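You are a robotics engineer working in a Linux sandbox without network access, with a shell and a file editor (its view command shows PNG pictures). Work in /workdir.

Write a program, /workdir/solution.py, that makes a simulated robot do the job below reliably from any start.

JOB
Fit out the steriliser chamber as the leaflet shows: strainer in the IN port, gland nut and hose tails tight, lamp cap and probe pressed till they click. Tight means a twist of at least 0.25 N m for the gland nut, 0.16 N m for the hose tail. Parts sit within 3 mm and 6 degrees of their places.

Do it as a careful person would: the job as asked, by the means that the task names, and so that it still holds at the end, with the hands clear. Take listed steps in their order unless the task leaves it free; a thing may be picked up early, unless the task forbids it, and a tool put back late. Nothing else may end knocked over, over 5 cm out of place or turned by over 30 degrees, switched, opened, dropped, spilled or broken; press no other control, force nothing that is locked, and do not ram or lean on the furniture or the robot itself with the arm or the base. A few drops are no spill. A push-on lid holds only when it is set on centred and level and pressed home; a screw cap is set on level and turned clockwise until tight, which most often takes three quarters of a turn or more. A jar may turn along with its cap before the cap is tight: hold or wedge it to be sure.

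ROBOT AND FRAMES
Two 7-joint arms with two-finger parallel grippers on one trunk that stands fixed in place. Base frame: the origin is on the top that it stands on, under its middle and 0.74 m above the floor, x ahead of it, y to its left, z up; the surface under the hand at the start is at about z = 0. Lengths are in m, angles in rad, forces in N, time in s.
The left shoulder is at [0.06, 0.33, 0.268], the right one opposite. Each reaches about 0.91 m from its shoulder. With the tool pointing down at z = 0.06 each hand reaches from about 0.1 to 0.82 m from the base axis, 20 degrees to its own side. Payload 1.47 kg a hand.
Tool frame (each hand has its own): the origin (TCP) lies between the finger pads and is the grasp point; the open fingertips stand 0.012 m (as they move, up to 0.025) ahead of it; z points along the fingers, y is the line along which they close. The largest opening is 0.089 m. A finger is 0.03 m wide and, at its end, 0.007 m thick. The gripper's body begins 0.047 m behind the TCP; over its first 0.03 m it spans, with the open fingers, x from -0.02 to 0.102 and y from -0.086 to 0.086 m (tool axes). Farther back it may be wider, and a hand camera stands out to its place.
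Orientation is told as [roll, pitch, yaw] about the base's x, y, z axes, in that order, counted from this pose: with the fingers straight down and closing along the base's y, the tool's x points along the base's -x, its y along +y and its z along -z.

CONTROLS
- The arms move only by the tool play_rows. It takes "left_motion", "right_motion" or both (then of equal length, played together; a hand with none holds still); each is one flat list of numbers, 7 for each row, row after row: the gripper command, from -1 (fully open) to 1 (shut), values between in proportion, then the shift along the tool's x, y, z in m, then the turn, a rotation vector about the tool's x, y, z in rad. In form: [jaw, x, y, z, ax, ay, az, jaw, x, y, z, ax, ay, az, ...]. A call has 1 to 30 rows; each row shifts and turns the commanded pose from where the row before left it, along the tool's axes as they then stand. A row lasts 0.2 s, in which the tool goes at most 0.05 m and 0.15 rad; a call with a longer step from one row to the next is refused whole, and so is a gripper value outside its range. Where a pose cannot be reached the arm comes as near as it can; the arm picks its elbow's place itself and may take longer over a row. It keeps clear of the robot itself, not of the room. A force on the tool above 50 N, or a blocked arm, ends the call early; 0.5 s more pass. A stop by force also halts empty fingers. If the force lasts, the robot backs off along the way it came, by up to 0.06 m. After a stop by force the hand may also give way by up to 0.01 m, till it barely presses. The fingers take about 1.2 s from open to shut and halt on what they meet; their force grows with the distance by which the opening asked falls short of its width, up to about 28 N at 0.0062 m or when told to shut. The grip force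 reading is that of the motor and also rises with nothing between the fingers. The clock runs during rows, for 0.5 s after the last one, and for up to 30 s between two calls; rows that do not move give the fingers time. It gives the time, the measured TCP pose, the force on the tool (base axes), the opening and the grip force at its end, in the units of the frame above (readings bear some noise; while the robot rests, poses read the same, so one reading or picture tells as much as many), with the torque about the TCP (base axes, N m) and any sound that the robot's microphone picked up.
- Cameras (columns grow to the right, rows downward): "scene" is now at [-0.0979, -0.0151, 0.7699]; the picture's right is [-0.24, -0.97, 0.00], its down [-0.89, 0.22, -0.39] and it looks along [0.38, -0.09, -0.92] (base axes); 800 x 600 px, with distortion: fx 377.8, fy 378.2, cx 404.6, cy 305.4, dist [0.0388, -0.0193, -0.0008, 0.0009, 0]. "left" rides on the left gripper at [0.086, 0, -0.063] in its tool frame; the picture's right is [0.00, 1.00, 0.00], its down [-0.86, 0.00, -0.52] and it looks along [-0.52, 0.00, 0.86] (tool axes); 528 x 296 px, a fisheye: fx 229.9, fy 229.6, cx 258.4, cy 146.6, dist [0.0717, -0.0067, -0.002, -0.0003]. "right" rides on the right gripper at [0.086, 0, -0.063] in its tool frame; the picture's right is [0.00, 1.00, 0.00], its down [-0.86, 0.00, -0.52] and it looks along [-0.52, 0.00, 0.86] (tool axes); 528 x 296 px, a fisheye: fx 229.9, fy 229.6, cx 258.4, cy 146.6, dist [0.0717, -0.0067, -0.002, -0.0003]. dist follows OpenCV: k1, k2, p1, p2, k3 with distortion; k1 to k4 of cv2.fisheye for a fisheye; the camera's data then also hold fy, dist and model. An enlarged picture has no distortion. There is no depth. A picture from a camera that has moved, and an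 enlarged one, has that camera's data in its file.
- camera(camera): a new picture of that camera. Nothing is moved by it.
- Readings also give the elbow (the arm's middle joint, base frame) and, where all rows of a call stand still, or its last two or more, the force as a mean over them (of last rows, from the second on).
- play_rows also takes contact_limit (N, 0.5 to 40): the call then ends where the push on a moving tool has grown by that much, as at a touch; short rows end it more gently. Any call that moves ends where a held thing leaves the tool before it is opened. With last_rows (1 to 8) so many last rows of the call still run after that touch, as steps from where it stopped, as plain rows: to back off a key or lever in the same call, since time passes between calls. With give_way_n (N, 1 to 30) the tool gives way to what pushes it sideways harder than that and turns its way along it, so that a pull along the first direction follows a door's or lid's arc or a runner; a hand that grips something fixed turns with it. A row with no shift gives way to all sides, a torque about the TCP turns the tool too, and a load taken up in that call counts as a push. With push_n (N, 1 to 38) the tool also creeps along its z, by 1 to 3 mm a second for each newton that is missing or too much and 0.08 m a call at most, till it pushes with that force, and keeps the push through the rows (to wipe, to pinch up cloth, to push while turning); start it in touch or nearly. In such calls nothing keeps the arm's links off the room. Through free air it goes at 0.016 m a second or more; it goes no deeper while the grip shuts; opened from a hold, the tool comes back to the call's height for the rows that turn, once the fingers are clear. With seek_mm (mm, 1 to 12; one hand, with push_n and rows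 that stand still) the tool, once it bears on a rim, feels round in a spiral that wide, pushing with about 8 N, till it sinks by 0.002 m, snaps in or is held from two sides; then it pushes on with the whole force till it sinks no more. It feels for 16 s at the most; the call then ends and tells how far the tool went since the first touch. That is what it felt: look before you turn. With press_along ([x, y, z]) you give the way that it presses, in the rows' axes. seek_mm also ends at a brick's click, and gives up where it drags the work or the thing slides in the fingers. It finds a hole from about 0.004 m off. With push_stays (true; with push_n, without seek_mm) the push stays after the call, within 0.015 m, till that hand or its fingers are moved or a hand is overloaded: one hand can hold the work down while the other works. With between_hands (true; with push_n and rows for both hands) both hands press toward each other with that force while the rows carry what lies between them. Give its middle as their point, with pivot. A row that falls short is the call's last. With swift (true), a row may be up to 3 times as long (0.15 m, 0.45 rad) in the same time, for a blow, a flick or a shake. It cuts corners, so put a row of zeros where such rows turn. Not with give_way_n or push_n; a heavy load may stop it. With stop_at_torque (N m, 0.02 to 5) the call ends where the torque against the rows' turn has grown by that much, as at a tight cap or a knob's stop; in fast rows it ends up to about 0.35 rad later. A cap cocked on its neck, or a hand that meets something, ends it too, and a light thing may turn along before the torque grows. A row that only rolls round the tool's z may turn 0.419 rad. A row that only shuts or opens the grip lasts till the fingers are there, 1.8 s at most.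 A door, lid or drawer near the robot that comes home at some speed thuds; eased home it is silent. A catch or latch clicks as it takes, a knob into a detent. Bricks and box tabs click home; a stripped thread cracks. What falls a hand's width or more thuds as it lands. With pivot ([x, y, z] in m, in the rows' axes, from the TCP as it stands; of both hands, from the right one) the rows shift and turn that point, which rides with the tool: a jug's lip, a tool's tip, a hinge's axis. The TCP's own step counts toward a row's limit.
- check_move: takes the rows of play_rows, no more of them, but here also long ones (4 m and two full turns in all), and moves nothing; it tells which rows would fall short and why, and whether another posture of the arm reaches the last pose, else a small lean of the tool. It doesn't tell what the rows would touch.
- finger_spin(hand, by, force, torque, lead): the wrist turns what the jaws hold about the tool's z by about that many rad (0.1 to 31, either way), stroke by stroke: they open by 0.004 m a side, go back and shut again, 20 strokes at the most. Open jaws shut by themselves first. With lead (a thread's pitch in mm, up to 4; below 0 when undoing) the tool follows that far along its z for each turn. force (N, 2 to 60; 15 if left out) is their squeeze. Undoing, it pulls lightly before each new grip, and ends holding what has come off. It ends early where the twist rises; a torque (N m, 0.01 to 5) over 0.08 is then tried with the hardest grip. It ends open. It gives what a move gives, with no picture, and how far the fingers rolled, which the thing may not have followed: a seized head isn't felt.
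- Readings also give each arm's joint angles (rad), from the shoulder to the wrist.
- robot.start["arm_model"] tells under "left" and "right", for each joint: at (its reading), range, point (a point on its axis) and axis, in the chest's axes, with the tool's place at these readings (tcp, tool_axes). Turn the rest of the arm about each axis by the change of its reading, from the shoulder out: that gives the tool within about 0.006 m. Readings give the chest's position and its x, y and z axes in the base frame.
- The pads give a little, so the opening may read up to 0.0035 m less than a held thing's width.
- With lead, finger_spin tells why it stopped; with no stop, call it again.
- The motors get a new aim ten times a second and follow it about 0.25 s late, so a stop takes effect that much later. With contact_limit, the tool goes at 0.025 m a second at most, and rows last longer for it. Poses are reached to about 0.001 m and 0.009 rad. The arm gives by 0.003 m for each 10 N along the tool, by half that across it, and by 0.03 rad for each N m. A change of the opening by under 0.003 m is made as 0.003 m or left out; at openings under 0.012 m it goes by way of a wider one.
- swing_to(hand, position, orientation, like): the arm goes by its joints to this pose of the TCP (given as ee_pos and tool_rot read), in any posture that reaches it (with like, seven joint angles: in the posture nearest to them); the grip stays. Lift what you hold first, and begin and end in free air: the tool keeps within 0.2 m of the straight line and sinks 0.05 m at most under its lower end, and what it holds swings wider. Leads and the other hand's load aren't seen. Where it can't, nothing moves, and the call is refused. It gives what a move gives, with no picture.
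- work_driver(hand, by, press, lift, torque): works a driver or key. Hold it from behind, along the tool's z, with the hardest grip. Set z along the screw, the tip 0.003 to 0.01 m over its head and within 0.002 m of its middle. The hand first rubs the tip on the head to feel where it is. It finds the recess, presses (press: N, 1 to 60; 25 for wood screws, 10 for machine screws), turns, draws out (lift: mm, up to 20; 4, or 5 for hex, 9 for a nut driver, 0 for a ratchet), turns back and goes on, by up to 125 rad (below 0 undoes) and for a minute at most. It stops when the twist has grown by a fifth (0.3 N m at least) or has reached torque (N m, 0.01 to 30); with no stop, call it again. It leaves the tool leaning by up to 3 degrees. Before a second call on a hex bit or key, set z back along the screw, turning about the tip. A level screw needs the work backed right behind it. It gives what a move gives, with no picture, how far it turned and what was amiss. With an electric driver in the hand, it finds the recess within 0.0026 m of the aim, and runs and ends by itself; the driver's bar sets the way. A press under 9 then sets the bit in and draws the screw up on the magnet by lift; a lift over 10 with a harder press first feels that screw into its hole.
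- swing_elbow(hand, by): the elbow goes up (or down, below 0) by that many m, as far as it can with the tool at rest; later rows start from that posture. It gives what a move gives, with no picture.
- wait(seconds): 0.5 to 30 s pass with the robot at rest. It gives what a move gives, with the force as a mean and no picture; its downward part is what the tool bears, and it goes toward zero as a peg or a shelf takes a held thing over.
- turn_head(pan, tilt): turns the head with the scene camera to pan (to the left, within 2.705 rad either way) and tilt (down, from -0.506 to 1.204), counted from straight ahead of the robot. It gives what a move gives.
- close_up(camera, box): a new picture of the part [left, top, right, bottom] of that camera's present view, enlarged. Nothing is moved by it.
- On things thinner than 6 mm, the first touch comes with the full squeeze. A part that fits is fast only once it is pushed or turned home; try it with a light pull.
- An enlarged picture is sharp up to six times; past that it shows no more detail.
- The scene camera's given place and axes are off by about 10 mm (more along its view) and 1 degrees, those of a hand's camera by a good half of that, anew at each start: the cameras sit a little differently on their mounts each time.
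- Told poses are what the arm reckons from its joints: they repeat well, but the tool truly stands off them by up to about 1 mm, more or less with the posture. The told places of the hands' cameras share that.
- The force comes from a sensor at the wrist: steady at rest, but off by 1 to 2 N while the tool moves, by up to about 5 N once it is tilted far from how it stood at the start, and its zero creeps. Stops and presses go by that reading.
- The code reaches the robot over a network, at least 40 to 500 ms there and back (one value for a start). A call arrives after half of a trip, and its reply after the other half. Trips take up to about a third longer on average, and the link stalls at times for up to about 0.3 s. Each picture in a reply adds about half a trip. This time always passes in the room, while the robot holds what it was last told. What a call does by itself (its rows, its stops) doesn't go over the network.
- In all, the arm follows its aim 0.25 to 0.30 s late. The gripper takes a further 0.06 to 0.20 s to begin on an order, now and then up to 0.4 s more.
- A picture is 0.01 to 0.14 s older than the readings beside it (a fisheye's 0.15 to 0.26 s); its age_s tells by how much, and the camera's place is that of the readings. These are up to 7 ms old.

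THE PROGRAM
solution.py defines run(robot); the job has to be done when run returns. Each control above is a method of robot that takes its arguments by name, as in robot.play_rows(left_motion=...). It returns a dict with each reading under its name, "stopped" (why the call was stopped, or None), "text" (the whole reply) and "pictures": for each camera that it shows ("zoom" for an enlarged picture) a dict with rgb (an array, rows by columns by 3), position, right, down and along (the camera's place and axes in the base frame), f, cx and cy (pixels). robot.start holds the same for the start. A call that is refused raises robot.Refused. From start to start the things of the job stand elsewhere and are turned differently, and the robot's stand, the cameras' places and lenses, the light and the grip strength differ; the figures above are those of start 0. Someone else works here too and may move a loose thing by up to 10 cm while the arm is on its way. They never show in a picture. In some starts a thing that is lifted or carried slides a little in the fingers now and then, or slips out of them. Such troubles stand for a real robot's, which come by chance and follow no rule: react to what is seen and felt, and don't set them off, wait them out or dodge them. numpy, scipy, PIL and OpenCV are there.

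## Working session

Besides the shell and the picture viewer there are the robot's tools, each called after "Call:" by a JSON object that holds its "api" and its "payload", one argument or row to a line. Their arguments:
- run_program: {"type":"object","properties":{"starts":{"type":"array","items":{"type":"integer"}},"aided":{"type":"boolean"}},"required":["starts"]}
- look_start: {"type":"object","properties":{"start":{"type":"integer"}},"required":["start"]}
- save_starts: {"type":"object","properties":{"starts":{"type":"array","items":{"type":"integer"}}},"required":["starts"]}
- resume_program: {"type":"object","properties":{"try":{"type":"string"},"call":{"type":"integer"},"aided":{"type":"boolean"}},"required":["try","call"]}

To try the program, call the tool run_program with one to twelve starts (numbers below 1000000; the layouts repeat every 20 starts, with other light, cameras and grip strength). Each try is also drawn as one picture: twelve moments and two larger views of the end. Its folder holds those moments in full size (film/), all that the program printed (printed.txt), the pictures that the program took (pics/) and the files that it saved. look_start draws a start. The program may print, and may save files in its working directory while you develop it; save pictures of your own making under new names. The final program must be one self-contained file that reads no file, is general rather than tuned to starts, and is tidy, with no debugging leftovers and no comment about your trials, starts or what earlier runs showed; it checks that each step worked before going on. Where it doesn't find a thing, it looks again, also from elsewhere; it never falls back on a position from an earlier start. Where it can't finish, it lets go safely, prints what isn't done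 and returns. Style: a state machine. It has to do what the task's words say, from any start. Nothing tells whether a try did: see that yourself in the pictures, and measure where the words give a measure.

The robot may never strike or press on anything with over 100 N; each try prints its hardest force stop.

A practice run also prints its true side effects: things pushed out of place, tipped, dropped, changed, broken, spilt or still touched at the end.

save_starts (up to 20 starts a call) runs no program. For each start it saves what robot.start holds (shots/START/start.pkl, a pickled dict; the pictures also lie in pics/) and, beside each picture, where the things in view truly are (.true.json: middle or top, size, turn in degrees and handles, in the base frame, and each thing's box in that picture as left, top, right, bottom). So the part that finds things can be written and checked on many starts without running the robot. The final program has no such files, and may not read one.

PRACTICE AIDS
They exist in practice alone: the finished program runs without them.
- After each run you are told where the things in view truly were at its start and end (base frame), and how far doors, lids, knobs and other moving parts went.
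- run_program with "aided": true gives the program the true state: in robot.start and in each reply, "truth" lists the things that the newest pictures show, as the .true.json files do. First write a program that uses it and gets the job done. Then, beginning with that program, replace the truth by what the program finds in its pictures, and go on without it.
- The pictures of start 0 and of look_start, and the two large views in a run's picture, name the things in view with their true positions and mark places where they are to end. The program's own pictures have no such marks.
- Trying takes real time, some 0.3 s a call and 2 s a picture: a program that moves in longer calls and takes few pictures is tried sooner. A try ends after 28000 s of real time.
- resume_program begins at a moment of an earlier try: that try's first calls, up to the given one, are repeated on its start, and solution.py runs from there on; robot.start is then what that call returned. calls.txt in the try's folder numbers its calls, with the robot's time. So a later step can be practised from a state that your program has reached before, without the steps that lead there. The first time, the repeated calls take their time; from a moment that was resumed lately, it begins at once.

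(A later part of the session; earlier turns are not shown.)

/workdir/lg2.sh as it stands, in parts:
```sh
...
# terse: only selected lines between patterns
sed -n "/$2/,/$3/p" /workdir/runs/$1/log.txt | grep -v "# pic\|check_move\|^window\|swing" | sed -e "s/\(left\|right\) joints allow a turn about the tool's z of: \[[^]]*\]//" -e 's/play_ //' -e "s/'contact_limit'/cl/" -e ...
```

```bash
cd /workdir; f() { sed -n "/$2/,\$p" runs/$1/log.txt | grep -v "# pic\|check_move\|^turned" | sed -e "s/\(left\|right\) joints allow a turn about the tool's z of//" -e 's/play_ //' -e "s/'contact_limit'/cl/" -e "s/'stop_at_torque'/st/" -e 's/, /,/g' -e 's/  */ /g' -e "s/'size': [^]]*],//" -e 's/stopped in row/stop/' -e 's/([lr][a-z]* hand)//' -e 's/(1,\[0.0,0.0,0.0\],\[0.0,0.0,0.0\])/grip/' | cut -c1-250 | sed -n "$3p"; }; f 013_start0 "in gland nut" 1,20; echo; f 013_start6 "in hose tail tight on OUT" 1,12; echo;  f 013_start5 "in hose tail tight on IN" 30,46; echo; f 013_start1 "in gland nut" 31,48
```

```text
CHECKPOINT in gland nut tight 145
 # 146 226.4 r (2,[-0.0,0.0,4.0],[0.0,0.0,0.0]) {cl: 5} p [321.7,-74.0,132.0] [-0.003,0.002,2.098] F [0.4,1.4,0.5] T [-0.04,-0.02,-0.01] w 0.0483 21.9 : [1.222,-5.061] | stop 2 : TOUCH
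FOOT [ 0.6 0.4 104.2]
window -3.1 1.0
 # 147 228.7 r (7,[0.0,-0.0,0.3],[-0.0,0.0,1.0]) {st: 0.18} p [318.8,-74.2,131.8] [0.003,0.005,1.096] F [-5.9,1.8,2.1] T [-0.01,0.2,0.02] w 0.0483 21.4 : [0.349,-6.283]
window -3.1 0.1
 # 148 230.4 r grip p [318.8,-74.1,131.7] [0.005,0.007,1.093] F [0.0,0.4,0.1] T [-0.03,0.0,0.0] w 0.0576 0.0 : [0.349,-6.283]
TRUE {'name': 'gland nut','centre': [0.32,-0.07,0.114],'yaw': 78.0,'tilt': 0,'foot_top_z': [0.103,0.125]}
 # 151 234.5 r (8,[0.0,0.0,0.0],[-0.0,0.0,-2.9]) p [321.3,-74.2,131.5] [0.0,-0.002,-2.288] F [0.1,0.5,0.1] T [-0.05,0.01,-0.01] w 0.0576 0.0 : [3.142,-3.142]
 # 152 236.4 r grip p [318.6,-72.1,132.5] [-0.004,0.002,-2.285] F [-5.9,5.5,2.2] T [0.07,0.25,0.02] w 0.0499 27.2 : [3.142,-3.142]
 # 153 241.8 r (21,[-0.0,0.0,1.0],[-0.0,0.0,3.0]) {st: 0.18} p [320.7,-69.1,131.4] [-0.002,-0.014,1.004] F [-0.8,12.4,0.0] T [0.2,-0.05,0.02] w 0.0499 27.6 : [0.175,-6.109]
 torque 0.0 [-0.5 12.4 0. ] [-0.002 -0.014 1.004]
 # 155 244.1 r (1,[0.0,0.0,0.0],[0.0,0.0,0.06]) p [320.8,-69.2,131.4] [0.0,-0.014,0.939] F [-1.8,13.1,-0.3] T [0.1,-0.23,0.0] w 0.0499 27.0 : [0.175,-6.109]
 torque -0.02 [-1. 12.5 -0.1] [ 0.002 -0.014 0.939]
 # 157 246.3 r (1,[0.0,0.0,0.0],[-0.0,-0.0,0.06]) p [320.8,-69.3,131.3] [0.0,-0.014,0.88] F [1.7,13.2,0.0] T [0.15,0.0,0.02] w 0.0499 27.4 : [0.0,-6.283]
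 torque 0.0 [ 1.7 12.7 -0.1] [ 0.003 -0.016 0.88 ]
 # 159 248.6 r (1,[0.0,0.0,0.0],[0.0,-0.0,0.06]) p [321.0,-69.4,131.2] [0.005,-0.011,0.819] F [0.9,12.5,0.0] T [0.31,0.02,0.03] w 0.0499 27.6 : [0.0,-6.283]
 torque 0.01 [ 1. 12.6 0. ] [ 0.004 -0.011 0.819]
 # 161 250.8 r (1,[0.0,0.0,0.0],[0.0,-0.0,0.06]) p [321.0,-69.5,131.2] [0.004,-0.009,0.759] F [1.7,11.7,0.1] T [0.29,0.05,0.03] w 0.0499 27.4 : [0.0,-6.283]
 torque 0.03 [ 1.7 11.9 0.2] [ 0.004 -0.009 0.759]

CHECKPOINT in hose tail tight on OUT 338
 # 339 487.1 r (2,[0.0,0.0,4.0],[0.0,0.0,0.0]) {cl: 5} p [322.7,-102.6,114.5] [0.0,-0.001,2.354] F [0.0,1.0,0.2] T [-0.16,0.03,-0.03] w 0.0313 17.1 : [1.745,-4.712] | stop 2 : TOUCH
FOOT [-0.2 -0.1 87.6]
window -0.4 1.4000000000000001
 # 340 491.5 r (10,[0.0,0.0,0.4],[0.0,-0.0,1.4]) {st: 0.125} p [318.5,-103.1,114.0] [0.009,0.004,0.965] F [-12.8,-0.9,5.6] T [-0.09,0.18,0.07] w 0.0313 16.5 : [0.175,-6.109]
 torque 0.04 [-12.9 -0.7 5.8] [0.011 0.004 0.963]
 # 342 493.8 r (1,[0.0,0.0,0.0],[0.0,-0.0,0.06]) p [318.4,-102.9,113.9] [0.01,0.007,0.902] F [-13.2,-1.1,5.3] T [-0.07,0.16,0.06] w 0.0313 16.6 : [0.175,-6.283]
 torque 0.05 [-13.2 -1.2 5.5] [0.01 0.007 0.902]
 # 344 495.9 r (1,[0.0,0.0,0.0],[-0.0,0.0,0.06]) p [318.2,-102.8,113.9] [0.01,0.009,0.846] F [-12.2,-0.1,4.2] T [-0.15,0.23,0.06] w 0.0313 16.2 : [0.175,-6.283]
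 torque 0.05 [-12.1 0.5 3.5] [0.012 0.009 0.845]
 # 346 498.3 r (1,[0.0,0.0,0.0],[0.0,0.0,0.06]) p [318.1,-102.7,113.9] [0.012,0.009,0.785] F [-11.2,1.7,2.5] T [-0.04,0.29,0.04] w 0.0313 16.9 : [0.0,-6.283]
 torque 0.05 [-11.7 2.2 2.8] [0.014 0.009 0.785]

 # 355 523.2 r (5,[0.0,0.0,0.0],[0.0,0.0,-1.8]) p [319.6,-92.8,81.9] [0.002,0.004,-0.663] F [-0.3,0.4,0.6] T [-0.07,-0.05,0.0] w 0.04 0.0 : [4.887,-1.222]
 # 356 525.2 r grip p [321.3,-90.9,83.0] [0.009,0.0,-0.667] F [3.0,4.7,0.3] T [0.1,-0.1,-0.04] w 0.0317 16.7 : [4.887,-1.222]
 # 357 528.6 r (13,[-0.0,0.0,0.6],[-0.0,-0.0,1.8]) {st: 0.125} p [318.4,-91.5,82.8] [-0.003,0.005,-2.461] F [-3.9,4.9,0.8] T [0.01,-0.09,0.03] w 0.0312 15.7 : [3.142,-3.142]
window -1.8 0.0
 # 358 530.4 r grip p [318.3,-91.5,82.7] [-0.003,0.005,-2.463] F [-0.3,0.2,0.5] T [-0.02,-0.05,-0.01] w 0.0405 0.0 : [3.142,-3.142]
 # 359 532.2 r (5,[0.0,0.0,0.0],[0.0,0.0,-1.8]) p [319.5,-93.0,82.3] [0.004,0.0,-0.659] F [-0.2,0.4,0.6] T [-0.07,-0.02,-0.01] w 0.0405 0.1 : [4.887,-1.222]
 # 360 534.2 r grip p [321.5,-90.8,83.5] [0.011,0.002,-0.661] F [3.1,4.7,0.6] T [0.05,-0.16,-0.01] w 0.0319 16.3 : [4.887,-1.222]
 # 361 537.7 r (13,[-0.0,0.0,0.6],[-0.0,-0.0,1.8]) {st: 0.125} p [319.3,-91.1,83.0] [-0.004,0.009,-2.459] F [-2.2,5.0,1.5] T [0.08,-0.02,0.02] w 0.0319 16.6 : [3.142,-3.142]
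 torque 0.01 [-2.2 4.9 1.6] [-0.004 0.007 -2.461]
 # 363 540.0 r (1,[0.0,0.0,0.0],[0.0,0.0,0.06]) p [319.2,-91.1,82.9] [-0.005,0.009,-2.524] F [-1.9,4.4,1.6] T [0.01,-0.05,0.03] w 0.0319 16.4 : [2.967,-3.142]
 torque 0.04 [-1.7 4.4 1.5] [-0.005 0.009 -2.524]
 # 365 542.3 r (1,[0.0,0.0,0.0],[0.0,0.0,0.06]) p [319.2,-90.9,82.9] [-0.003,0.005,-2.58] F [-1.5,4.5,1.5] T [0.1,0.01,0.04] w 0.0319 16.6 : [2.967,-3.142]
 torque 0.02 [-1.7 4.6 1.5] [-0.003 0.005 -2.581]
 # 367 544.7 r (1,[0.0,0.0,0.0],[0.0,-0.0,0.06]) p [319.2,-90.9,82.9] [-0.007,0.003,-2.642] F [-1.9,4.8,1.5] T [0.08,0.0,0.04] w 0.0319 16.7 : [2.967,-3.316]
 torque 0.04 [-1.9 4.7 1.6] [-0.005 0.004 -2.642]
 # 369 547.2 r (1,[0.0,0.0,0.0],[-0.0,0.0,0.06]) p [319.1,-90.8,82.9] [-0.007,0.004,-2.703] F [-2.0,5.4,1.2] T [-0.07,-0.01,-0.03] w 0.0319 16.5 : [2.793,-3.316]
 torque -0.01 [-2.3 5.3 1.5] [-0.007 0.005 -2.702]

 torque 0.03 [-1.6 -6.4 1.7] [0. 0.016 0.864]
 # 171 244.2 r (1,[0.0,0.0,0.0],[0.0,0.0,0.06]) p [369.2,-20.7,129.0] [-0.003,0.016,0.804] F [-2.2,-6.2,1.3] T [0.08,0.14,0.0] w 0.0498 16.2 : [0.698,-6.109]
 torque 0.0 [-2.2 -6.1 1.3] [-0.003 0.016 0.804]
 # 173 246.2 r (1,[0.0,0.0,0.0],[0.0,-0.0,0.06]) p [369.3,-20.7,128.9] [-0.003,0.012,0.742] F [-2.2,-5.8,1.3] T [-0.1,0.09,0.03] w 0.0498 16.4 : [0.524,-6.109]
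 torque 0.03 [-2.2 -5.9 1.2] [-0.002 0.01 0.742]
 # 175 248.3 r (1,[0.0,0.0,0.0],[-0.0,0.0,0.06]) p [369.3,-20.6,128.9] [-0.002,0.012,0.686] F [-2.0,-6.2,1.1] T [0.13,0.22,0.04] w 0.049 16.8 : [0.524,-6.283]
 torque 0.01 [-2.2 -6.1 1.1] [-0.002 0.012 0.684]
 # 177 250.5 r (1,[0.0,0.0,0.0],[0.0,-0.0,0.06]) p [369.2,-20.6,128.9] [-0.002,0.012,0.625] F [-2.0,-6.0,1.1] T [0.09,0.12,0.03] w 0.049 16.5 : [0.524,-6.283]
 torque 0.04 [-1.7 -6.1 0.9] [-0.002 0.012 0.625]
 # 179 252.5 r (1,[0.0,0.0,0.0],[0.0,0.0,0.06]) p [369.2,-20.5,128.8] [-0.004,0.012,0.562] F [-2.3,-6.2,0.9] T [0.13,0.17,0.01] w 0.049 16.8 : [0.349,-6.283]
 torque 0.03 [-2.3 -6.1 1. ] [-0.004 0.012 0.562]
 # 181 254.6 r (1,[0.0,0.0,0.0],[-0.0,-0.0,0.06]) p [369.2,-20.4,128.8] [-0.004,0.012,0.502] F [-2.8,-6.2,1.3] T [0.11,0.16,0.04] w 0.049 17.2 : [0.349,-6.283]
window -3.1 0.1
 # 182 256.3 r grip p [369.2,-20.5,128.8] [-0.004,0.012,0.502] F [0.0,-0.1,0.0] T [0.0,-0.01,0.0] w 0.0589 0.0 : [0.349,-6.283]
 # 183 258.6 r (8,[0.0,0.0,0.0],[-0.0,-0.0,-2.9]) p [369.7,-17.4,130.5] [0.002,-0.002,-2.873] F [0.0,0.0,0.0] T [0.0,0.0,0.0] w 0.0589 0.0 : [3.142,-3.491]
 # 184 260.5 r grip p [371.1,-19.3,130.2] [0.012,-0.004,-2.881] F [0.5,-4.1,1.8] T [-0.02,-0.01,0.02] w 0.0498 16.8 : [3.142,-3.491]
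 # 185 265.4 r (21,[-0.0,0.0,1.0],[0.0,0.0,3.0]) {st: 0.18} p [369.7,-19.8,129.3] [0.0,0.009,0.403] F [0.0,-3.2,0.1] T [0.09,0.12,0.04] w 0.0498 16.2 : [0.175,-6.283]
window -3.1 0.0
```

```bash
cd /workdir && ls -la . src dev runs && wc -l src/* dev/harness.py dev/x2.py && cat mk.sh
```

```text
.:
total 120
drwxr-xr-x  8 agent agent  4096 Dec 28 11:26 .
drwxr-xr-x 22 root  root   4096 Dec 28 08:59 ..
drwxr-xr-x  2 agent agent  4096 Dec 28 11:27 dev
-rwxr-xr-x  1 agent agent   377 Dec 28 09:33 last.sh
-rwxr-xr-x  1 agent agent   323 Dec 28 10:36 lg.sh
-rwxr-xr-x  1 agent agent   507 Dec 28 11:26 lg2.sh
-rwxr-xr-x  1 agent agent   162 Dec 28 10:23 mk.sh
drwxr-xr-x  2 agent agent  4096 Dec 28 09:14 pics
drwxr-xr-x 34 agent agent  4096 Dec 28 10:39 runs
drwxr-xr-x 22 agent agent  4096 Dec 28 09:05 shots
-rw-r--r--  1 agent agent 72089 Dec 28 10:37 solution.py
drwxr-xr-x  2 agent agent  4096 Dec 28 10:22 src
drwxr-xr-x  3 agent agent  4096 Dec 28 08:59 start0

dev:
total 164
drwxr-xr-x 2 agent agent 4096 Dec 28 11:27 .
drwxr-xr-x 8 agent agent 4096 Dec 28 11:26 ..
-rw-r--r-- 1 agent agent  456 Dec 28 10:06 CH.pkl
-rw-r--r-- 1 agent agent  774 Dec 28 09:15 D.pkl
-rw-r--r-- 1 agent agent 1658 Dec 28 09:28 D2.pkl
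-rw-r--r-- 1 agent agent 7099 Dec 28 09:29 base.py
-rw-r--r-- 1 agent agent 1645 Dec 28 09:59 cal.pkl
-rw-r--r-- 1 agent agent  641 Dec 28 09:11 e1.py
-rw-r--r-- 1 agent agent 1662 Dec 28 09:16 e2.py
-rw-r--r-- 1 agent agent 1505 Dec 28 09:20 e3.py
-rw-r--r-- 1 agent agent  685 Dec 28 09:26 e4.py
-rw-r--r-- 1 agent agent  536 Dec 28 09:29 e5.py
-rw-r--r-- 1 agent agent  754 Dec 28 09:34 e6.py
-rw-r--r-- 1 agent agent  738 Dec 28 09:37 e7.py
-rw-r--r-- 1 agent agent 2535 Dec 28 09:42 e8.py
-rw-r--r-- 1 agent agent 1621 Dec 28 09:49 e9.py
-rw-r--r-- 1 agent agent 2728 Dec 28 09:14 fit1.py
-rw-r--r-- 1 agent agent  677 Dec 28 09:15 fit2.py
-rw-r--r-- 1 agent agent 3289 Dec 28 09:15 fit3.py
-rw-r--r-- 1 agent agent 3577 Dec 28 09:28 fit4.py
-rw-r--r-- 1 agent agent 1082 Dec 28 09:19 g1.py
-rw-r--r-- 1 agent agent 1361 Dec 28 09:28 g2.py
-rw-r--r-- 1 agent agent 1230 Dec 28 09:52 g3.py
-rw-r--r-- 1 agent agent 6698 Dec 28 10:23 harness.py
-rw-r--r-- 1 agent agent 3004 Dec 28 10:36 lib.py
-rw-r--r-- 1 agent agent 1035 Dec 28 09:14 mont.py
-rw-r--r-- 1 agent agent  571 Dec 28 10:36 show.py
-rw-r--r-- 1 agent agent  634 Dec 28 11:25 sw.py
-rw-r--r-- 1 agent agent  853 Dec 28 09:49 t1.py
-rw-r--r-- 1 agent agent  786 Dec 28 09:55 t2.py
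-rw-r--r-- 1 agent agent  655 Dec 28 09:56 t3.py
-rw-r--r-- 1 agent agent 3220 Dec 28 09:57 t4.py
-rw-r--r-- 1 agent agent  869 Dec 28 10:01 t5.py
-rw-r--r-- 1 agent agent 1177 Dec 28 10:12 t6.py
-rw-r--r-- 1 agent agent 1812 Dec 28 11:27 t7.py
-rw-r--r-- 1 agent agent 1416 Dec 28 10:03 truthw.py
-rw-r--r-- 1 agent agent 1436 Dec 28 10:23 x1.py
-rw-r--r-- 1 agent agent 5392 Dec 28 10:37 x2.py

runs:
total 136
drwxr-xr-x 34 agent agent 4096 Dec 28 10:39 .
drwxr-xr-x  8 agent agent 4096 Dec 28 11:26 ..
drwxr-xr-x  4 agent agent 4096 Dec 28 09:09 002_start0
drwxr-xr-x  4 agent agent 4096 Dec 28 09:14 003_start0
drwxr-xr-x  4 agent agent 4096 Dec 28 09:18 004_start0
drwxr-xr-x  4 agent agent 4096 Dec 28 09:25 005_start0
drwxr-xr-x  4 agent agent 4096 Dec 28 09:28 006_start0
drwxr-xr-x  4 agent agent 4096 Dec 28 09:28 006_start20
drwxr-xr-x  4 agent agent 4096 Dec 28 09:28 006_start40
drwxr-xr-x  4 agent agent 4096 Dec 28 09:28 006_start60
drwxr-xr-x  4 agent agent 4096 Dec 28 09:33 007_start0
drwxr-xr-x  4 agent agent 4096 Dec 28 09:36 008_start0
drwxr-xr-x  4 agent agent 4096 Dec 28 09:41 009_start0
drwxr-xr-x  4 agent agent 4096 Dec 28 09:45 010_start0
drwxr-xr-x  4 agent agent 4096 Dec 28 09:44 010_start1
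drwxr-xr-x  4 agent agent 4096 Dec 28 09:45 010_start2
drwxr-xr-x  4 agent agent 4096 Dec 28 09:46 010_start3
drwxr-xr-x  4 agent agent 4096 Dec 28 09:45 010_start4
drwxr-xr-x  4 agent agent 4096 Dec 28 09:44 010_start5
drwxr-xr-x  4 agent agent 4096 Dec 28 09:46 010_start6
drwxr-xr-x  4 agent agent 4096 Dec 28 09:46 010_start7
drwxr-xr-x  4 agent agent 4096 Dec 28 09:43 010_start8
drwxr-xr-x  4 agent agent 4096 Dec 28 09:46 010_start9
drwxr-xr-x  4 agent agent 4096 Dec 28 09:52 011_start0
drwxr-xr-x  4 agent agent 4096 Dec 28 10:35 012_start0
drwxr-xr-x  4 agent agent 4096 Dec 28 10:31 012_start1
drwxr-xr-x  4 agent agent 4096 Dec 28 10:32 012_start2
drwxr-xr-x  4 agent agent 4096 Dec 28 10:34 012_start3
drwxr-xr-x  4 agent agent 4096 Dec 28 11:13 013_start0
drwxr-xr-x  4 agent agent 4096 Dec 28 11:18 013_start1
drwxr-xr-x  4 agent agent 4096 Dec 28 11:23 013_start3
drwxr-xr-x  4 agent agent 4096 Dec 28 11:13 013_start5
drwxr-xr-x  4 agent agent 4096 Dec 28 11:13 013_start6
drwxr-xr-x  4 agent agent 4096 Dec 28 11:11 013_start7

src:
total 84
drwxr-xr-x 2 agent agent 4096 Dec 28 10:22 .
drwxr-xr-x 8 agent agent 4096 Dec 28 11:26 ..
-rw-r--r-- 1 agent agent 2068 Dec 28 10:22 a_geom.py
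-rw-r--r-- 1 agent agent 3011 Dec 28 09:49 b_kin.py
-rw-r--r-- 1 agent agent 6415 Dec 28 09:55 c_shapes.py
-rw-r--r-- 1 agent agent 6577 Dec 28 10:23 d_models.py
-rw-r--r-- 1 agent agent 8615 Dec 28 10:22 e_vision.py
-rw-r--r-- 1 agent agent 6537 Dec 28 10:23 f_rig.py
-rw-r--r-- 1 agent agent 7511 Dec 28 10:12 g_world.py
-rw-r--r-- 1 agent agent 9340 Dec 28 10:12 h_plan.py
-rw-r--r-- 1 agent agent 6169 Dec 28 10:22 i_eyes.py
-rw-r--r-- 1 agent agent 3756 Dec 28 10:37 j_hands.py
   83 src/a_geom.py
   58 src/b_kin.py
  148 src/c_shapes.py
  149 src/d_models.py
  174 src/e_vision.py
  158 src/f_rig.py
  159 src/g_world.py
  183 src/h_plan.py
  113 src/i_eyes.py
   91 src/j_hands.py
   91 dev/harness.py
   87 dev/x2.py
 1494 total
#!/bin/bash
cd /workdir; cat src/[a-y]_*.py dev/harness.py "$@" > solution.py; python3 -c "import ast;ast.parse(open('solution.py').read())" && wc -l solution.py
```

```bash
cd /workdir && cat src/a_geom.py src/b_kin.py src/c_shapes.py src/d_models.py
```

```text
"""Fit out the steriliser chamber as its leaflet shows."""
import copy
import enum
import functools
import math
from dataclasses import dataclass, field

import cv2
import numpy as np
from scipy import ndimage
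from scipy.optimize import least_squares
from scipy.sparse.csgraph import dijkstra
from scipy.spatial.transform import Rotation

HANDS = ("left", "right")
SIDE = {"left": 1.0, "right": -1.0}
UP = np.array([0.0, 0.0, 1.0])
FINGERS_DOWN = np.diag([-1.0, 1.0, -1.0])


# ---------------------------------------------------------------- geometry

def vec(*values):
    return np.array(values, float)


def length(v):
    return np.linalg.norm(v, axis=-1)


def unit(v):
    return v / (length(v)[..., None] + 1e-12)


def wrap(angle):
    return (angle + np.pi) % (2 * np.pi) - np.pi


def turn(rotvec):
    return Rotation.from_rotvec(rotvec).as_matrix()


def rotvec_of(matrix):
    return Rotation.from_matrix(matrix).as_rotvec()


def about_z(angle):
    return turn(np.multiply.outer(angle, UP))


def about_y(angle):
    return turn(np.multiply.outer(angle, vec(0, 1, 0)))


def pose(position, rotation=None):
    """A 4 x 4 pose, or a stack of them."""
    rotation = np.eye(3) if rotation is None else np.asarray(rotation)
    position = np.asarray(position, float)
    out = np.zeros(np.broadcast_shapes(position.shape[:-1], rotation.shape[:-2]) + (4, 4))
    out[..., :3, :3], out[..., :3, 3], out[..., 3, 3] = rotation, position, 1.0
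    return out


def shifted(frame, offset):
    """The pose moved by an offset in base axes."""
    return pose(frame[..., :3, 3] + offset, frame[..., :3, :3])


def apply(frame, points):
    return points @ np.swapaxes(frame[..., :3, :3], -1, -2) + frame[..., None, :3, 3]


def inverse(frame):
    return np.linalg.inv(frame)


def tool_rotation(yaw, tilt=0.0):
    """Fingers down and closing level; the camera lies opposite the yaw, raised by the tilt."""
    return about_z(yaw) @ about_y(tilt) @ FINGERS_DOWN


def grid(*axes):
    return np.stack(np.meshgrid(*axes, indexing="ij"), -1).reshape(-1, len(axes))


# ---------------------------------------------------------------- arm model

class Chain:
    """Forward and inverse kinematics of one arm, for many poses at once."""

    def __init__(self, hand, start):
        model = start["arm_model"][hand]
        chest = pose(start["chest position"], np.array(start["chest axes"]).T)
        self.side = SIDE[hand]
        self.at = np.array(model["at"])
        self.low, self.high = np.array(model["range"]).T
        self.points = apply(chest, np.array(model["point"]))
        self.axes = unit(np.array(model["axis"]) @ chest[:3, :3].T)
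        self.tool = chest @ pose(model["tcp"], turn(rotvec_of(np.array(model["tool_axes"]).T)))
        self.shoulder = self.points[0]

    def forward(self, q):
        """Tool poses, joint points and joint axes for rows of joint angles."""
        q = np.atleast_2d(q)
        frame = np.tile(np.eye(4), (len(q), 1, 1))
        points, axes = np.empty((2, len(q), 7, 3))
        for j, (point, axis) in enumerate(zip(self.points, self.axes)):
            points[:, j] = frame[:, :3, :3] @ point + frame[:, :3, 3]
            axes[:, j] = frame[:, :3, :3] @ axis
            rotation = turn(np.outer(q[:, j] - self.at[j], axis))
            frame = frame @ pose(point - rotation @ point, rotation)
        return frame @ self.tool, points, axes

    def natural(self, goals):
        """A rough posture with the elbow up, to start the search from."""
        wrist = goals[:, :3, 3] - 0.2 * goals[:, :3, 2] - self.shoulder
        q = np.tile(vec(0, -0.4, 0, 2.1, 0, 1.2, 0), (len(goals), 1))
        q[:, 0] = -self.side * np.arctan2(wrist[:, 1], wrist[:, 0])
        reached, _, axes = self.forward(q)
        error = rotvec_of(goals[:, :3, :3] @ np.swapaxes(reached[:, :3, :3], 1, 2))
        q[:, 6] = (error * axes[:, 6]).sum(1)
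        return q

    def solve(self, goals, seed=None):
        """Joint angles for the poses, and how far they stay from the limits (below 0: no solution)."""
        goals = goals.reshape(-1, 4, 4)
        free = seed is None
        q = self.natural(goals) if free else np.array(np.broadcast_to(seed, (len(goals), 7)))
        weight = vec(1, 1, 0.0 if free else 1, 1, 1, 1, 1)
        for _ in range(30 if free else 12):
            reached, points, axes = self.forward(q)
            error = np.hstack([goals[:, :3, 3] - reached[:, :3, 3],
                               0.3 * rotvec_of(goals[:, :3, :3] @ np.swapaxes(reached[:, :3, :3], 1, 2))])
            jac = np.concatenate([np.cross(axes, reached[:, None, :3, 3] - points), 0.3 * axes], 2) * weight[:, None]
            gram = np.swapaxes(jac, 1, 2) @ jac + 1e-4 * np.eye(6)
            step = (jac @ np.linalg.solve(gram, error[..., None]))[..., 0]
            q += step * np.minimum(1, 0.4 / (np.abs(step).max(1, keepdims=True) + 1e-9))
            if free:
                q[:, 6] = wrap(q[:, 6])
        margin = np.minimum(q - self.low, self.high - q).min(1)
        return q, np.where(length(error) < 0.001, margin, -1.0)


# ---------------------------------------------------------------- shapes

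@dataclass
class Box:
    frame: np.ndarray
    half: np.ndarray
    opaque = True

    def at(self, frame):
        return Box(frame @ self.frame, self.half)

    def local(self, points):
        return (points - self.frame[:3, 3]) @ self.frame[:3, :3]

    def distance(self, points):
        over = np.abs(self.local(points)) - self.half
        return length(np.maximum(over, 0)) + np.minimum(over.max(-1), 0)

    def contains(self, points):
        return (np.abs(self.local(points)) < self.half - 0.0002).all(-1)

    def edges(self, eye, spacing):
        """Points on the edges and the edges' directions there."""
        points, tangents = [], []
        for axis in range(3):
            count = int(2 * self.half[axis] / spacing) + 1
            spans = [vec(-h, h) for h in self.half]
            spans[axis] = ((np.arange(count) + 0.5) / count * 2 - 1) * self.half[axis]
            points.append(grid(*spans))
            tangents.append(np.tile(np.eye(3)[axis], (4 * count, 1)))
        return apply(self.frame, np.vstack(points)), np.vstack(tangents) @ self.frame[:3, :3].T

    def skin(self, spacing):
        """Points all over the surface."""
        points = grid(*[np.linspace(-h, h, int(np.ceil(2 * h / spacing)) + 1) for h in self.half])
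        return apply(self.frame, points[(np.abs(points) > self.half - 1e-6).any(1)])


@dataclass
class Round:
    """A body of revolution about its z axis; outside and bore are rows of (height, radius)."""
    frame: np.ndarray
    outside: np.ndarray
    bore: np.ndarray
    opaque: bool = True

    @property
    def half(self):
        return vec(self.outside[:, 1].max(), self.outside[:, 1].max(), self.outside[-1, 0])

    def at(self, frame):
        return Round(frame @ self.frame, self.outside, self.bore, self.opaque)

    def local(self, points):
        points = (points - self.frame[:3, 3]) @ self.frame[:3, :3]
        return np.hypot(points[..., 0], points[..., 1]), points[..., 2]

    def distance(self, points):
        radius, height = self.local(points)
        out, over = radius - self.half[0], np.abs(height) - self.half[2]
        return np.hypot(np.maximum(out, 0), np.maximum(over, 0)) + np.minimum(np.maximum(out, over), 0)

    def contains(self, points):
        radius, height = self.local(points)
        inside = (np.abs(height) < self.half[2] - 0.0002) & (radius < np.interp(height, *self.outside.T) - 0.0002)
        if len(self.bore):
            inside &= radius > np.interp(height, *self.bore.T, left=-1, right=-1) + 0.0002
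        return inside

    def edges(self, eye, spacing):
        """Points on the rims and on the outline seen from the eye, and their directions."""
        eye = (eye - self.frame[:3, 3]) @ self.frame[:3, :3]
        points, tangents = [], []
        for height, radius in np.vstack([self.outside, self.bore]):
            angle = np.linspace(0, 2 * np.pi, int(2 * np.pi * radius / spacing) + 4, endpoint=False)
            points.append(np.c_[radius * np.cos(angle), radius * np.sin(angle), np.full(len(angle), height)])
            tangents.append(np.c_[-np.sin(angle), np.cos(angle), 0 * angle])
        for (z0, r0), (z1, r1) in zip(self.outside[:-1], self.outside[1:]):
            grazing = (r0 + (r1 - r0) * (eye[2] - z0) / (z1 - z0)) / (math.hypot(eye[0], eye[1]) + 1e-9)
            if abs(grazing) < 1:
                count = int((z1 - z0) / spacing) + 1
                share = (np.arange(count)[:, None] + 0.5) / count
                for angle in math.atan2(eye[1], eye[0]) + vec(-1, 1) * math.acos(grazing):
                    low, high = (vec(r * math.cos(angle), r * math.sin(angle), z) for z, r in ((z0, r0), (z1, r1)))
                    points.append(low + share * (high - low))
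                    tangents.append(np.tile(unit(high - low), (count, 1)))
        return apply(self.frame, np.vstack(points)), np.vstack(tangents) @ self.frame[:3, :3].T

    def skin(self, spacing):
        """Points all over the outer surface."""
        heights = np.linspace(-self.half[2], self.half[2], int(2 * self.half[2] / spacing) + 2)
        height, angle = grid(heights, np.arange(12) * np.pi / 6).T
        radius = np.interp(height, *self.outside.T)
        return apply(self.frame, np.c_[radius * np.cos(angle), radius * np.sin(angle), height])


def box(x, y, z):
    """A box from its spans in mm."""
    spans = np.array([x, y, z], float) / 1000
    return Box(pose(spans.mean(1)), np.abs(spans[:, 1] - spans[:, 0]) / 2)


def lathe(outside, bore=(), at=(0, 0), opaque=True):
    """An upright body of revolution from (height, radius) pairs in mm."""
    middle = vec((outside[0][0] + outside[-1][0]) / 2, 0)
    rows = [(np.reshape(pairs, (-1, 2)) - middle) / 1000 for pairs in (outside, bore)]
    return Round(pose(vec(*at, middle[0]) / 1000), *rows, opaque)


def rod(start, end, radius):
    """A cylinder between two points, in m."""
    along = np.subtract(end, start)
    half = length(along) / 2
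    return Round(pose(start + along / 2, frame_along(along)), np.array([[-half, radius], [half, radius]]), np.zeros((0, 2)))


def frame_along(axis):
    """The least turn that lays z along the axis."""
    normal = np.cross(UP, unit(axis))
    if length(normal) < 1e-9:
        return np.eye(3) if axis[2] > 0 else FINGERS_DOWN
    return turn(unit(normal) * math.acos(unit(axis)[2]))


def placed(solids, frame):
    return [solid.at(frame) for solid in solids]


def hidden(points, eye, solids):
    """Which points lie behind one of the solids, seen from the eye."""
    ways = eye - points
    far, ways = length(ways), unit(ways)
    covered = np.zeros(len(points), bool)
    for solid in solids:
        if not solid.opaque:
            continue
        size = length(solid.half)
        towards = solid.frame[:3, 3] - points
        nearest = (towards * ways).sum(1)
        near = ~covered & (length(towards - nearest[:, None] * ways) < size) & (nearest > -size) & (nearest < far + size)
        if near.any():
            first = np.maximum(nearest[near] - size, 0.0006)
            last = np.minimum(nearest[near] + size, far[near] - 0.005)
            steps = first[:, None] + np.outer(np.maximum(last - first, 0), np.linspace(0, 1, 40) ** 1.5)
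            covered[near] = solid.contains(points[near, None] + steps[..., None] * ways[near, None]).any(1)
    return covered


# ---------------------------------------------------------------- the robot's and the job's things

FULL_OPENING = 0.0888
CAMERA_TILT = math.radians(31.1)
CAMERA_MOUNT = pose([0.086, 0, -0.063], about_y(-CAMERA_TILT) @ about_z(np.pi / 2))


def fingertip(opening):
    """How far the fingertips stand ahead of the TCP; they swing on 55 mm links."""
    return math.sqrt(0.055 ** 2 - (opening / 2 - 0.008935) ** 2) - 0.030039


def finger_solids(opening):
    """Pad, plate and rib of both fingers."""
    half, tip = 500 * opening + 0.1, 1000 * fingertip(opening) - 0.2
    return [box((-wide, wide), (side * (half + inner), side * (half + outer)), (tip - 50, tip - short))
            for side in (-1, 1)
            for wide, inner, outer, short in ((14, 0, 1.8, 0.8), (15.2, 1.8, 7, 0), (11, 7, 12.7, 19))]


def hand_solids(opening):
    """Knuckles, body and wrist."""
    half, tip = 500 * opening, 1000 * fingertip(opening)
    wide = max(half + 44, 62)
    return [*(box((-15, 15), (side * (half + 3), side * (half + 32)), (tip - 60, tip - 37)) for side in (-1, 1)),
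            box((-14, 14), (-wide, wide), (-72, -28)), box((-22, 22), (-52, 52), (-85, -47)),
            box((-37, 37), (-52, 52), (-155, -80)), box((-57, -33), (-22, 22), (-122, -82)),
            lathe([(-190, 40), (-155, 40)])]


CAMERA_SOLIDS = [box((74, 110), (-15, 15), (-104, -60)), box((35, 80), (-15, 15), (-130, -92))]
ARM_FOOT = [lathe([(0, 65), (12, 65)]), lathe([(12, 50), (150, 50)]), lathe([(150, 90), (330, 90)]),
            box((-115, -40), (-30, 30), (0, 60))]
MAST = [lathe([(0, 53), (52, 53)]), lathe([(52, 42), (85, 42)]), box((-95, 73), (-31, 31), (82, 102)),
        rod(vec(0, 0, 0.1), vec(-0.1, 0, 0.8), 0.026)]

NECK = vec(0, 0, 0.105)
IN_PORT = vec(0, 0.080, 0.056)
OUT_PORT = vec(0, -0.080, 0.090)
PROBE_PORT = vec(-0.058, 0, 0.055)


def threaded_port(y, foot, top):
    return [lathe([(foot, 11.1), (top - 11.6, 11.1)], at=(0, y)),
            lathe([(top - 11.6, 9.9), (top, 9.6)], [(top - 30, 6.7), (top - 0.7, 6.7), (top, 7.5)], at=(0, y))]


CHAMBER = [box((-85, 50), (-115, 115), (0, 9)), lathe([(9, 32.4), (13, 32.4)]), lathe([(13, 24.9), (93, 24.9)]),
           lathe([(93, 16.5), (105, 16.3)], [(60, 11.75), (103.9, 11.75), (105, 13)]),
           *threaded_port(80, 9, 56), *threaded_port(-80, 49, 90),
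           lathe([(9, 8.9), (55, 8.9)], [(20, 3.6), (53.6, 3.6), (55, 5)], at=(-58, 0)),
           rod(vec(0, 0.02, 0.020), vec(0, 0.075, 0.020), 0.007), rod(vec(0, -0.02, 0.060), vec(0, -0.075, 0.060), 0.007),
           rod(vec(-0.02, 0, 0.0285), vec(-0.055, 0, 0.0285), 0.0035)]
LEAFLET = [Box(pose([-0.019, 0, 0.1315], about_y(0.52)), vec(0.002, 0.21, 0.1525))]
BLOCK = [box((-100, 100), (-28, 28), (0, 28))]
CARTON = [box((-75, 75), (-65, 65), (0, 115))]


@dataclass
class Kind:
    """A kind of part. Its frame lies under its middle as it stands in the chamber, with z up."""
    name: str
    solids: list
    width: float        # across the place where it is gripped
    zone: tuple         # heights between which it may be gripped
    tip: float          # height of the fingertips in a grip from above
    squeeze: float = 0.007
    stands: bool = True

    @property
    def height(self):
        return max(solid.frame[2, 3] + solid.half[2] for solid in self.solids)

    @property
    def radius(self):
        return max(solid.half[0] for solid in self.solids)


SLEEVE = Kind("quartz sleeve", [lathe([(0, 9.5), (2, 11), (100, 11)], [(100, 9)], opaque=False)], 0.022, (0.085, 0.1), 0.0895)
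SEAL = Kind("sleeve seal", [lathe([(0, 16.5), (8, 16.5)], [(0, 11.3), (7, 11.3), (8, 12.3)])], 0.033, (0, 0.008), 0.0015, 0.0012)
NUT = Kind("gland nut", [lathe([(0, 24.6), (20, 24.6), (22, 23.8)], [(0, 11.6), (21.3, 11.6), (22, 12.4)])], 0.050, (0, 0.022), 0.004)
LAMP = Kind("purple lamp", [lathe([(0, 7.5), (119, 7.5)])], 0.015, (0.1, 0.119), 0.105)
CAP = Kind("lamp cap", [lathe([(0, 14), (27.5, 14), (31, 10)])], 0.028, (0.002, 0.027), 0.008)
STRAINER = Kind("inlet strainer", [lathe([(0, 6), (32, 6)])], 0.012, (0.018, 0.032), 0.021)
TAIL = Kind("hose tail", [lathe([(0, 15.7), (18.5, 15.7), (23, 6.5)], [(0, 10.5), (12, 10.5)]), lathe([(23, 6), (46, 5.5)])],
            0.032, (0, 0.019), 0.003)
PROBE = Kind("temperature probe", [lathe([(0, 3), (21, 3)]), lathe([(21, 9.5), (42, 9.5), (45, 7)])],
             0.019, (0.022, 0.043), 0.028, stands=False)


@dataclass
class Step:
    """One step of the leaflet; heights are those of the part's foot."""
    name: str
    kind: Kind
    place: np.ndarray
    entry: float        # where it first meets the chamber
    deep: float         # how far the fingers take it
    home: float         # where it ends
    finish: str         # drop, press or screw
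    effort: float = 0.0
    slack: float = 0.003


STEPS = [Step("quartz sleeve in the neck", SLEEVE, NECK, 0.105, 0.018, 0.018, "drop"),
         Step("seal over the sleeve", SEAL, NECK, 0.118, 0.106, 0.105, "drop"),
         Step("gland nut tight", NUT, NECK, 0.118, 0.098, 0.096, "screw", 0.36),
         Step("lamp in the sleeve", LAMP, NECK, 0.118, 0.021, 0.021, "drop"),
         Step("lamp cap clicked on", CAP, NECK, 0.140, 0.120, 0.120, "press"),
         Step("strainer in the IN port", STRAINER, IN_PORT, 0.056, 0.037, 0.024, "drop"),
         Step("hose tail tight on IN", TAIL, IN_PORT, 0.056, 0.048, 0.045, "screw", 0.25),
         Step("hose tail tight on OUT", TAIL, OUT_PORT, 0.090, 0.082, 0.079, "screw", 0.25),
         Step("probe clicked in", PROBE, PROBE_PORT, 0.055, 0.040, 0.034, "press")]


def seat_of(step, chamber):
    return chamber @ pose([*step.place[:2], step.home])


@dataclass(eq=False)
class Part:
    kind: Kind
    frame: np.ndarray = None
    fitted: bool = False
    moves: int = 0      # how often it was set down on the table

    @property
    def upright(self):
        return self.frame[2, 2] > 0.7

    @property
    def middle(self):
        return apply(self.frame, UP[None] * self.kind.height / 2)[0]


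def lying(kind, values):
    """The pose of a part on its side, from its middle's x and y and the way its top points."""
    return pose([values[0], values[1], kind.radius], about_z(values[2]) @ about_y(np.pi / 2) @ about_z(np.pi)) \
        @ pose(-UP * kind.height / 2)


def resting(kind, frame):
    """The pose, standing or lying on the table, that is nearest to the frame."""
    middle = apply(frame, UP[None] * kind.height / 2)[0]
    if frame[2, 2] > 0.7:
        return pose(middle * [1, 1, 0])
    return lying(kind, [*middle[:2], math.atan2(frame[1, 2], frame[0, 2])])
```

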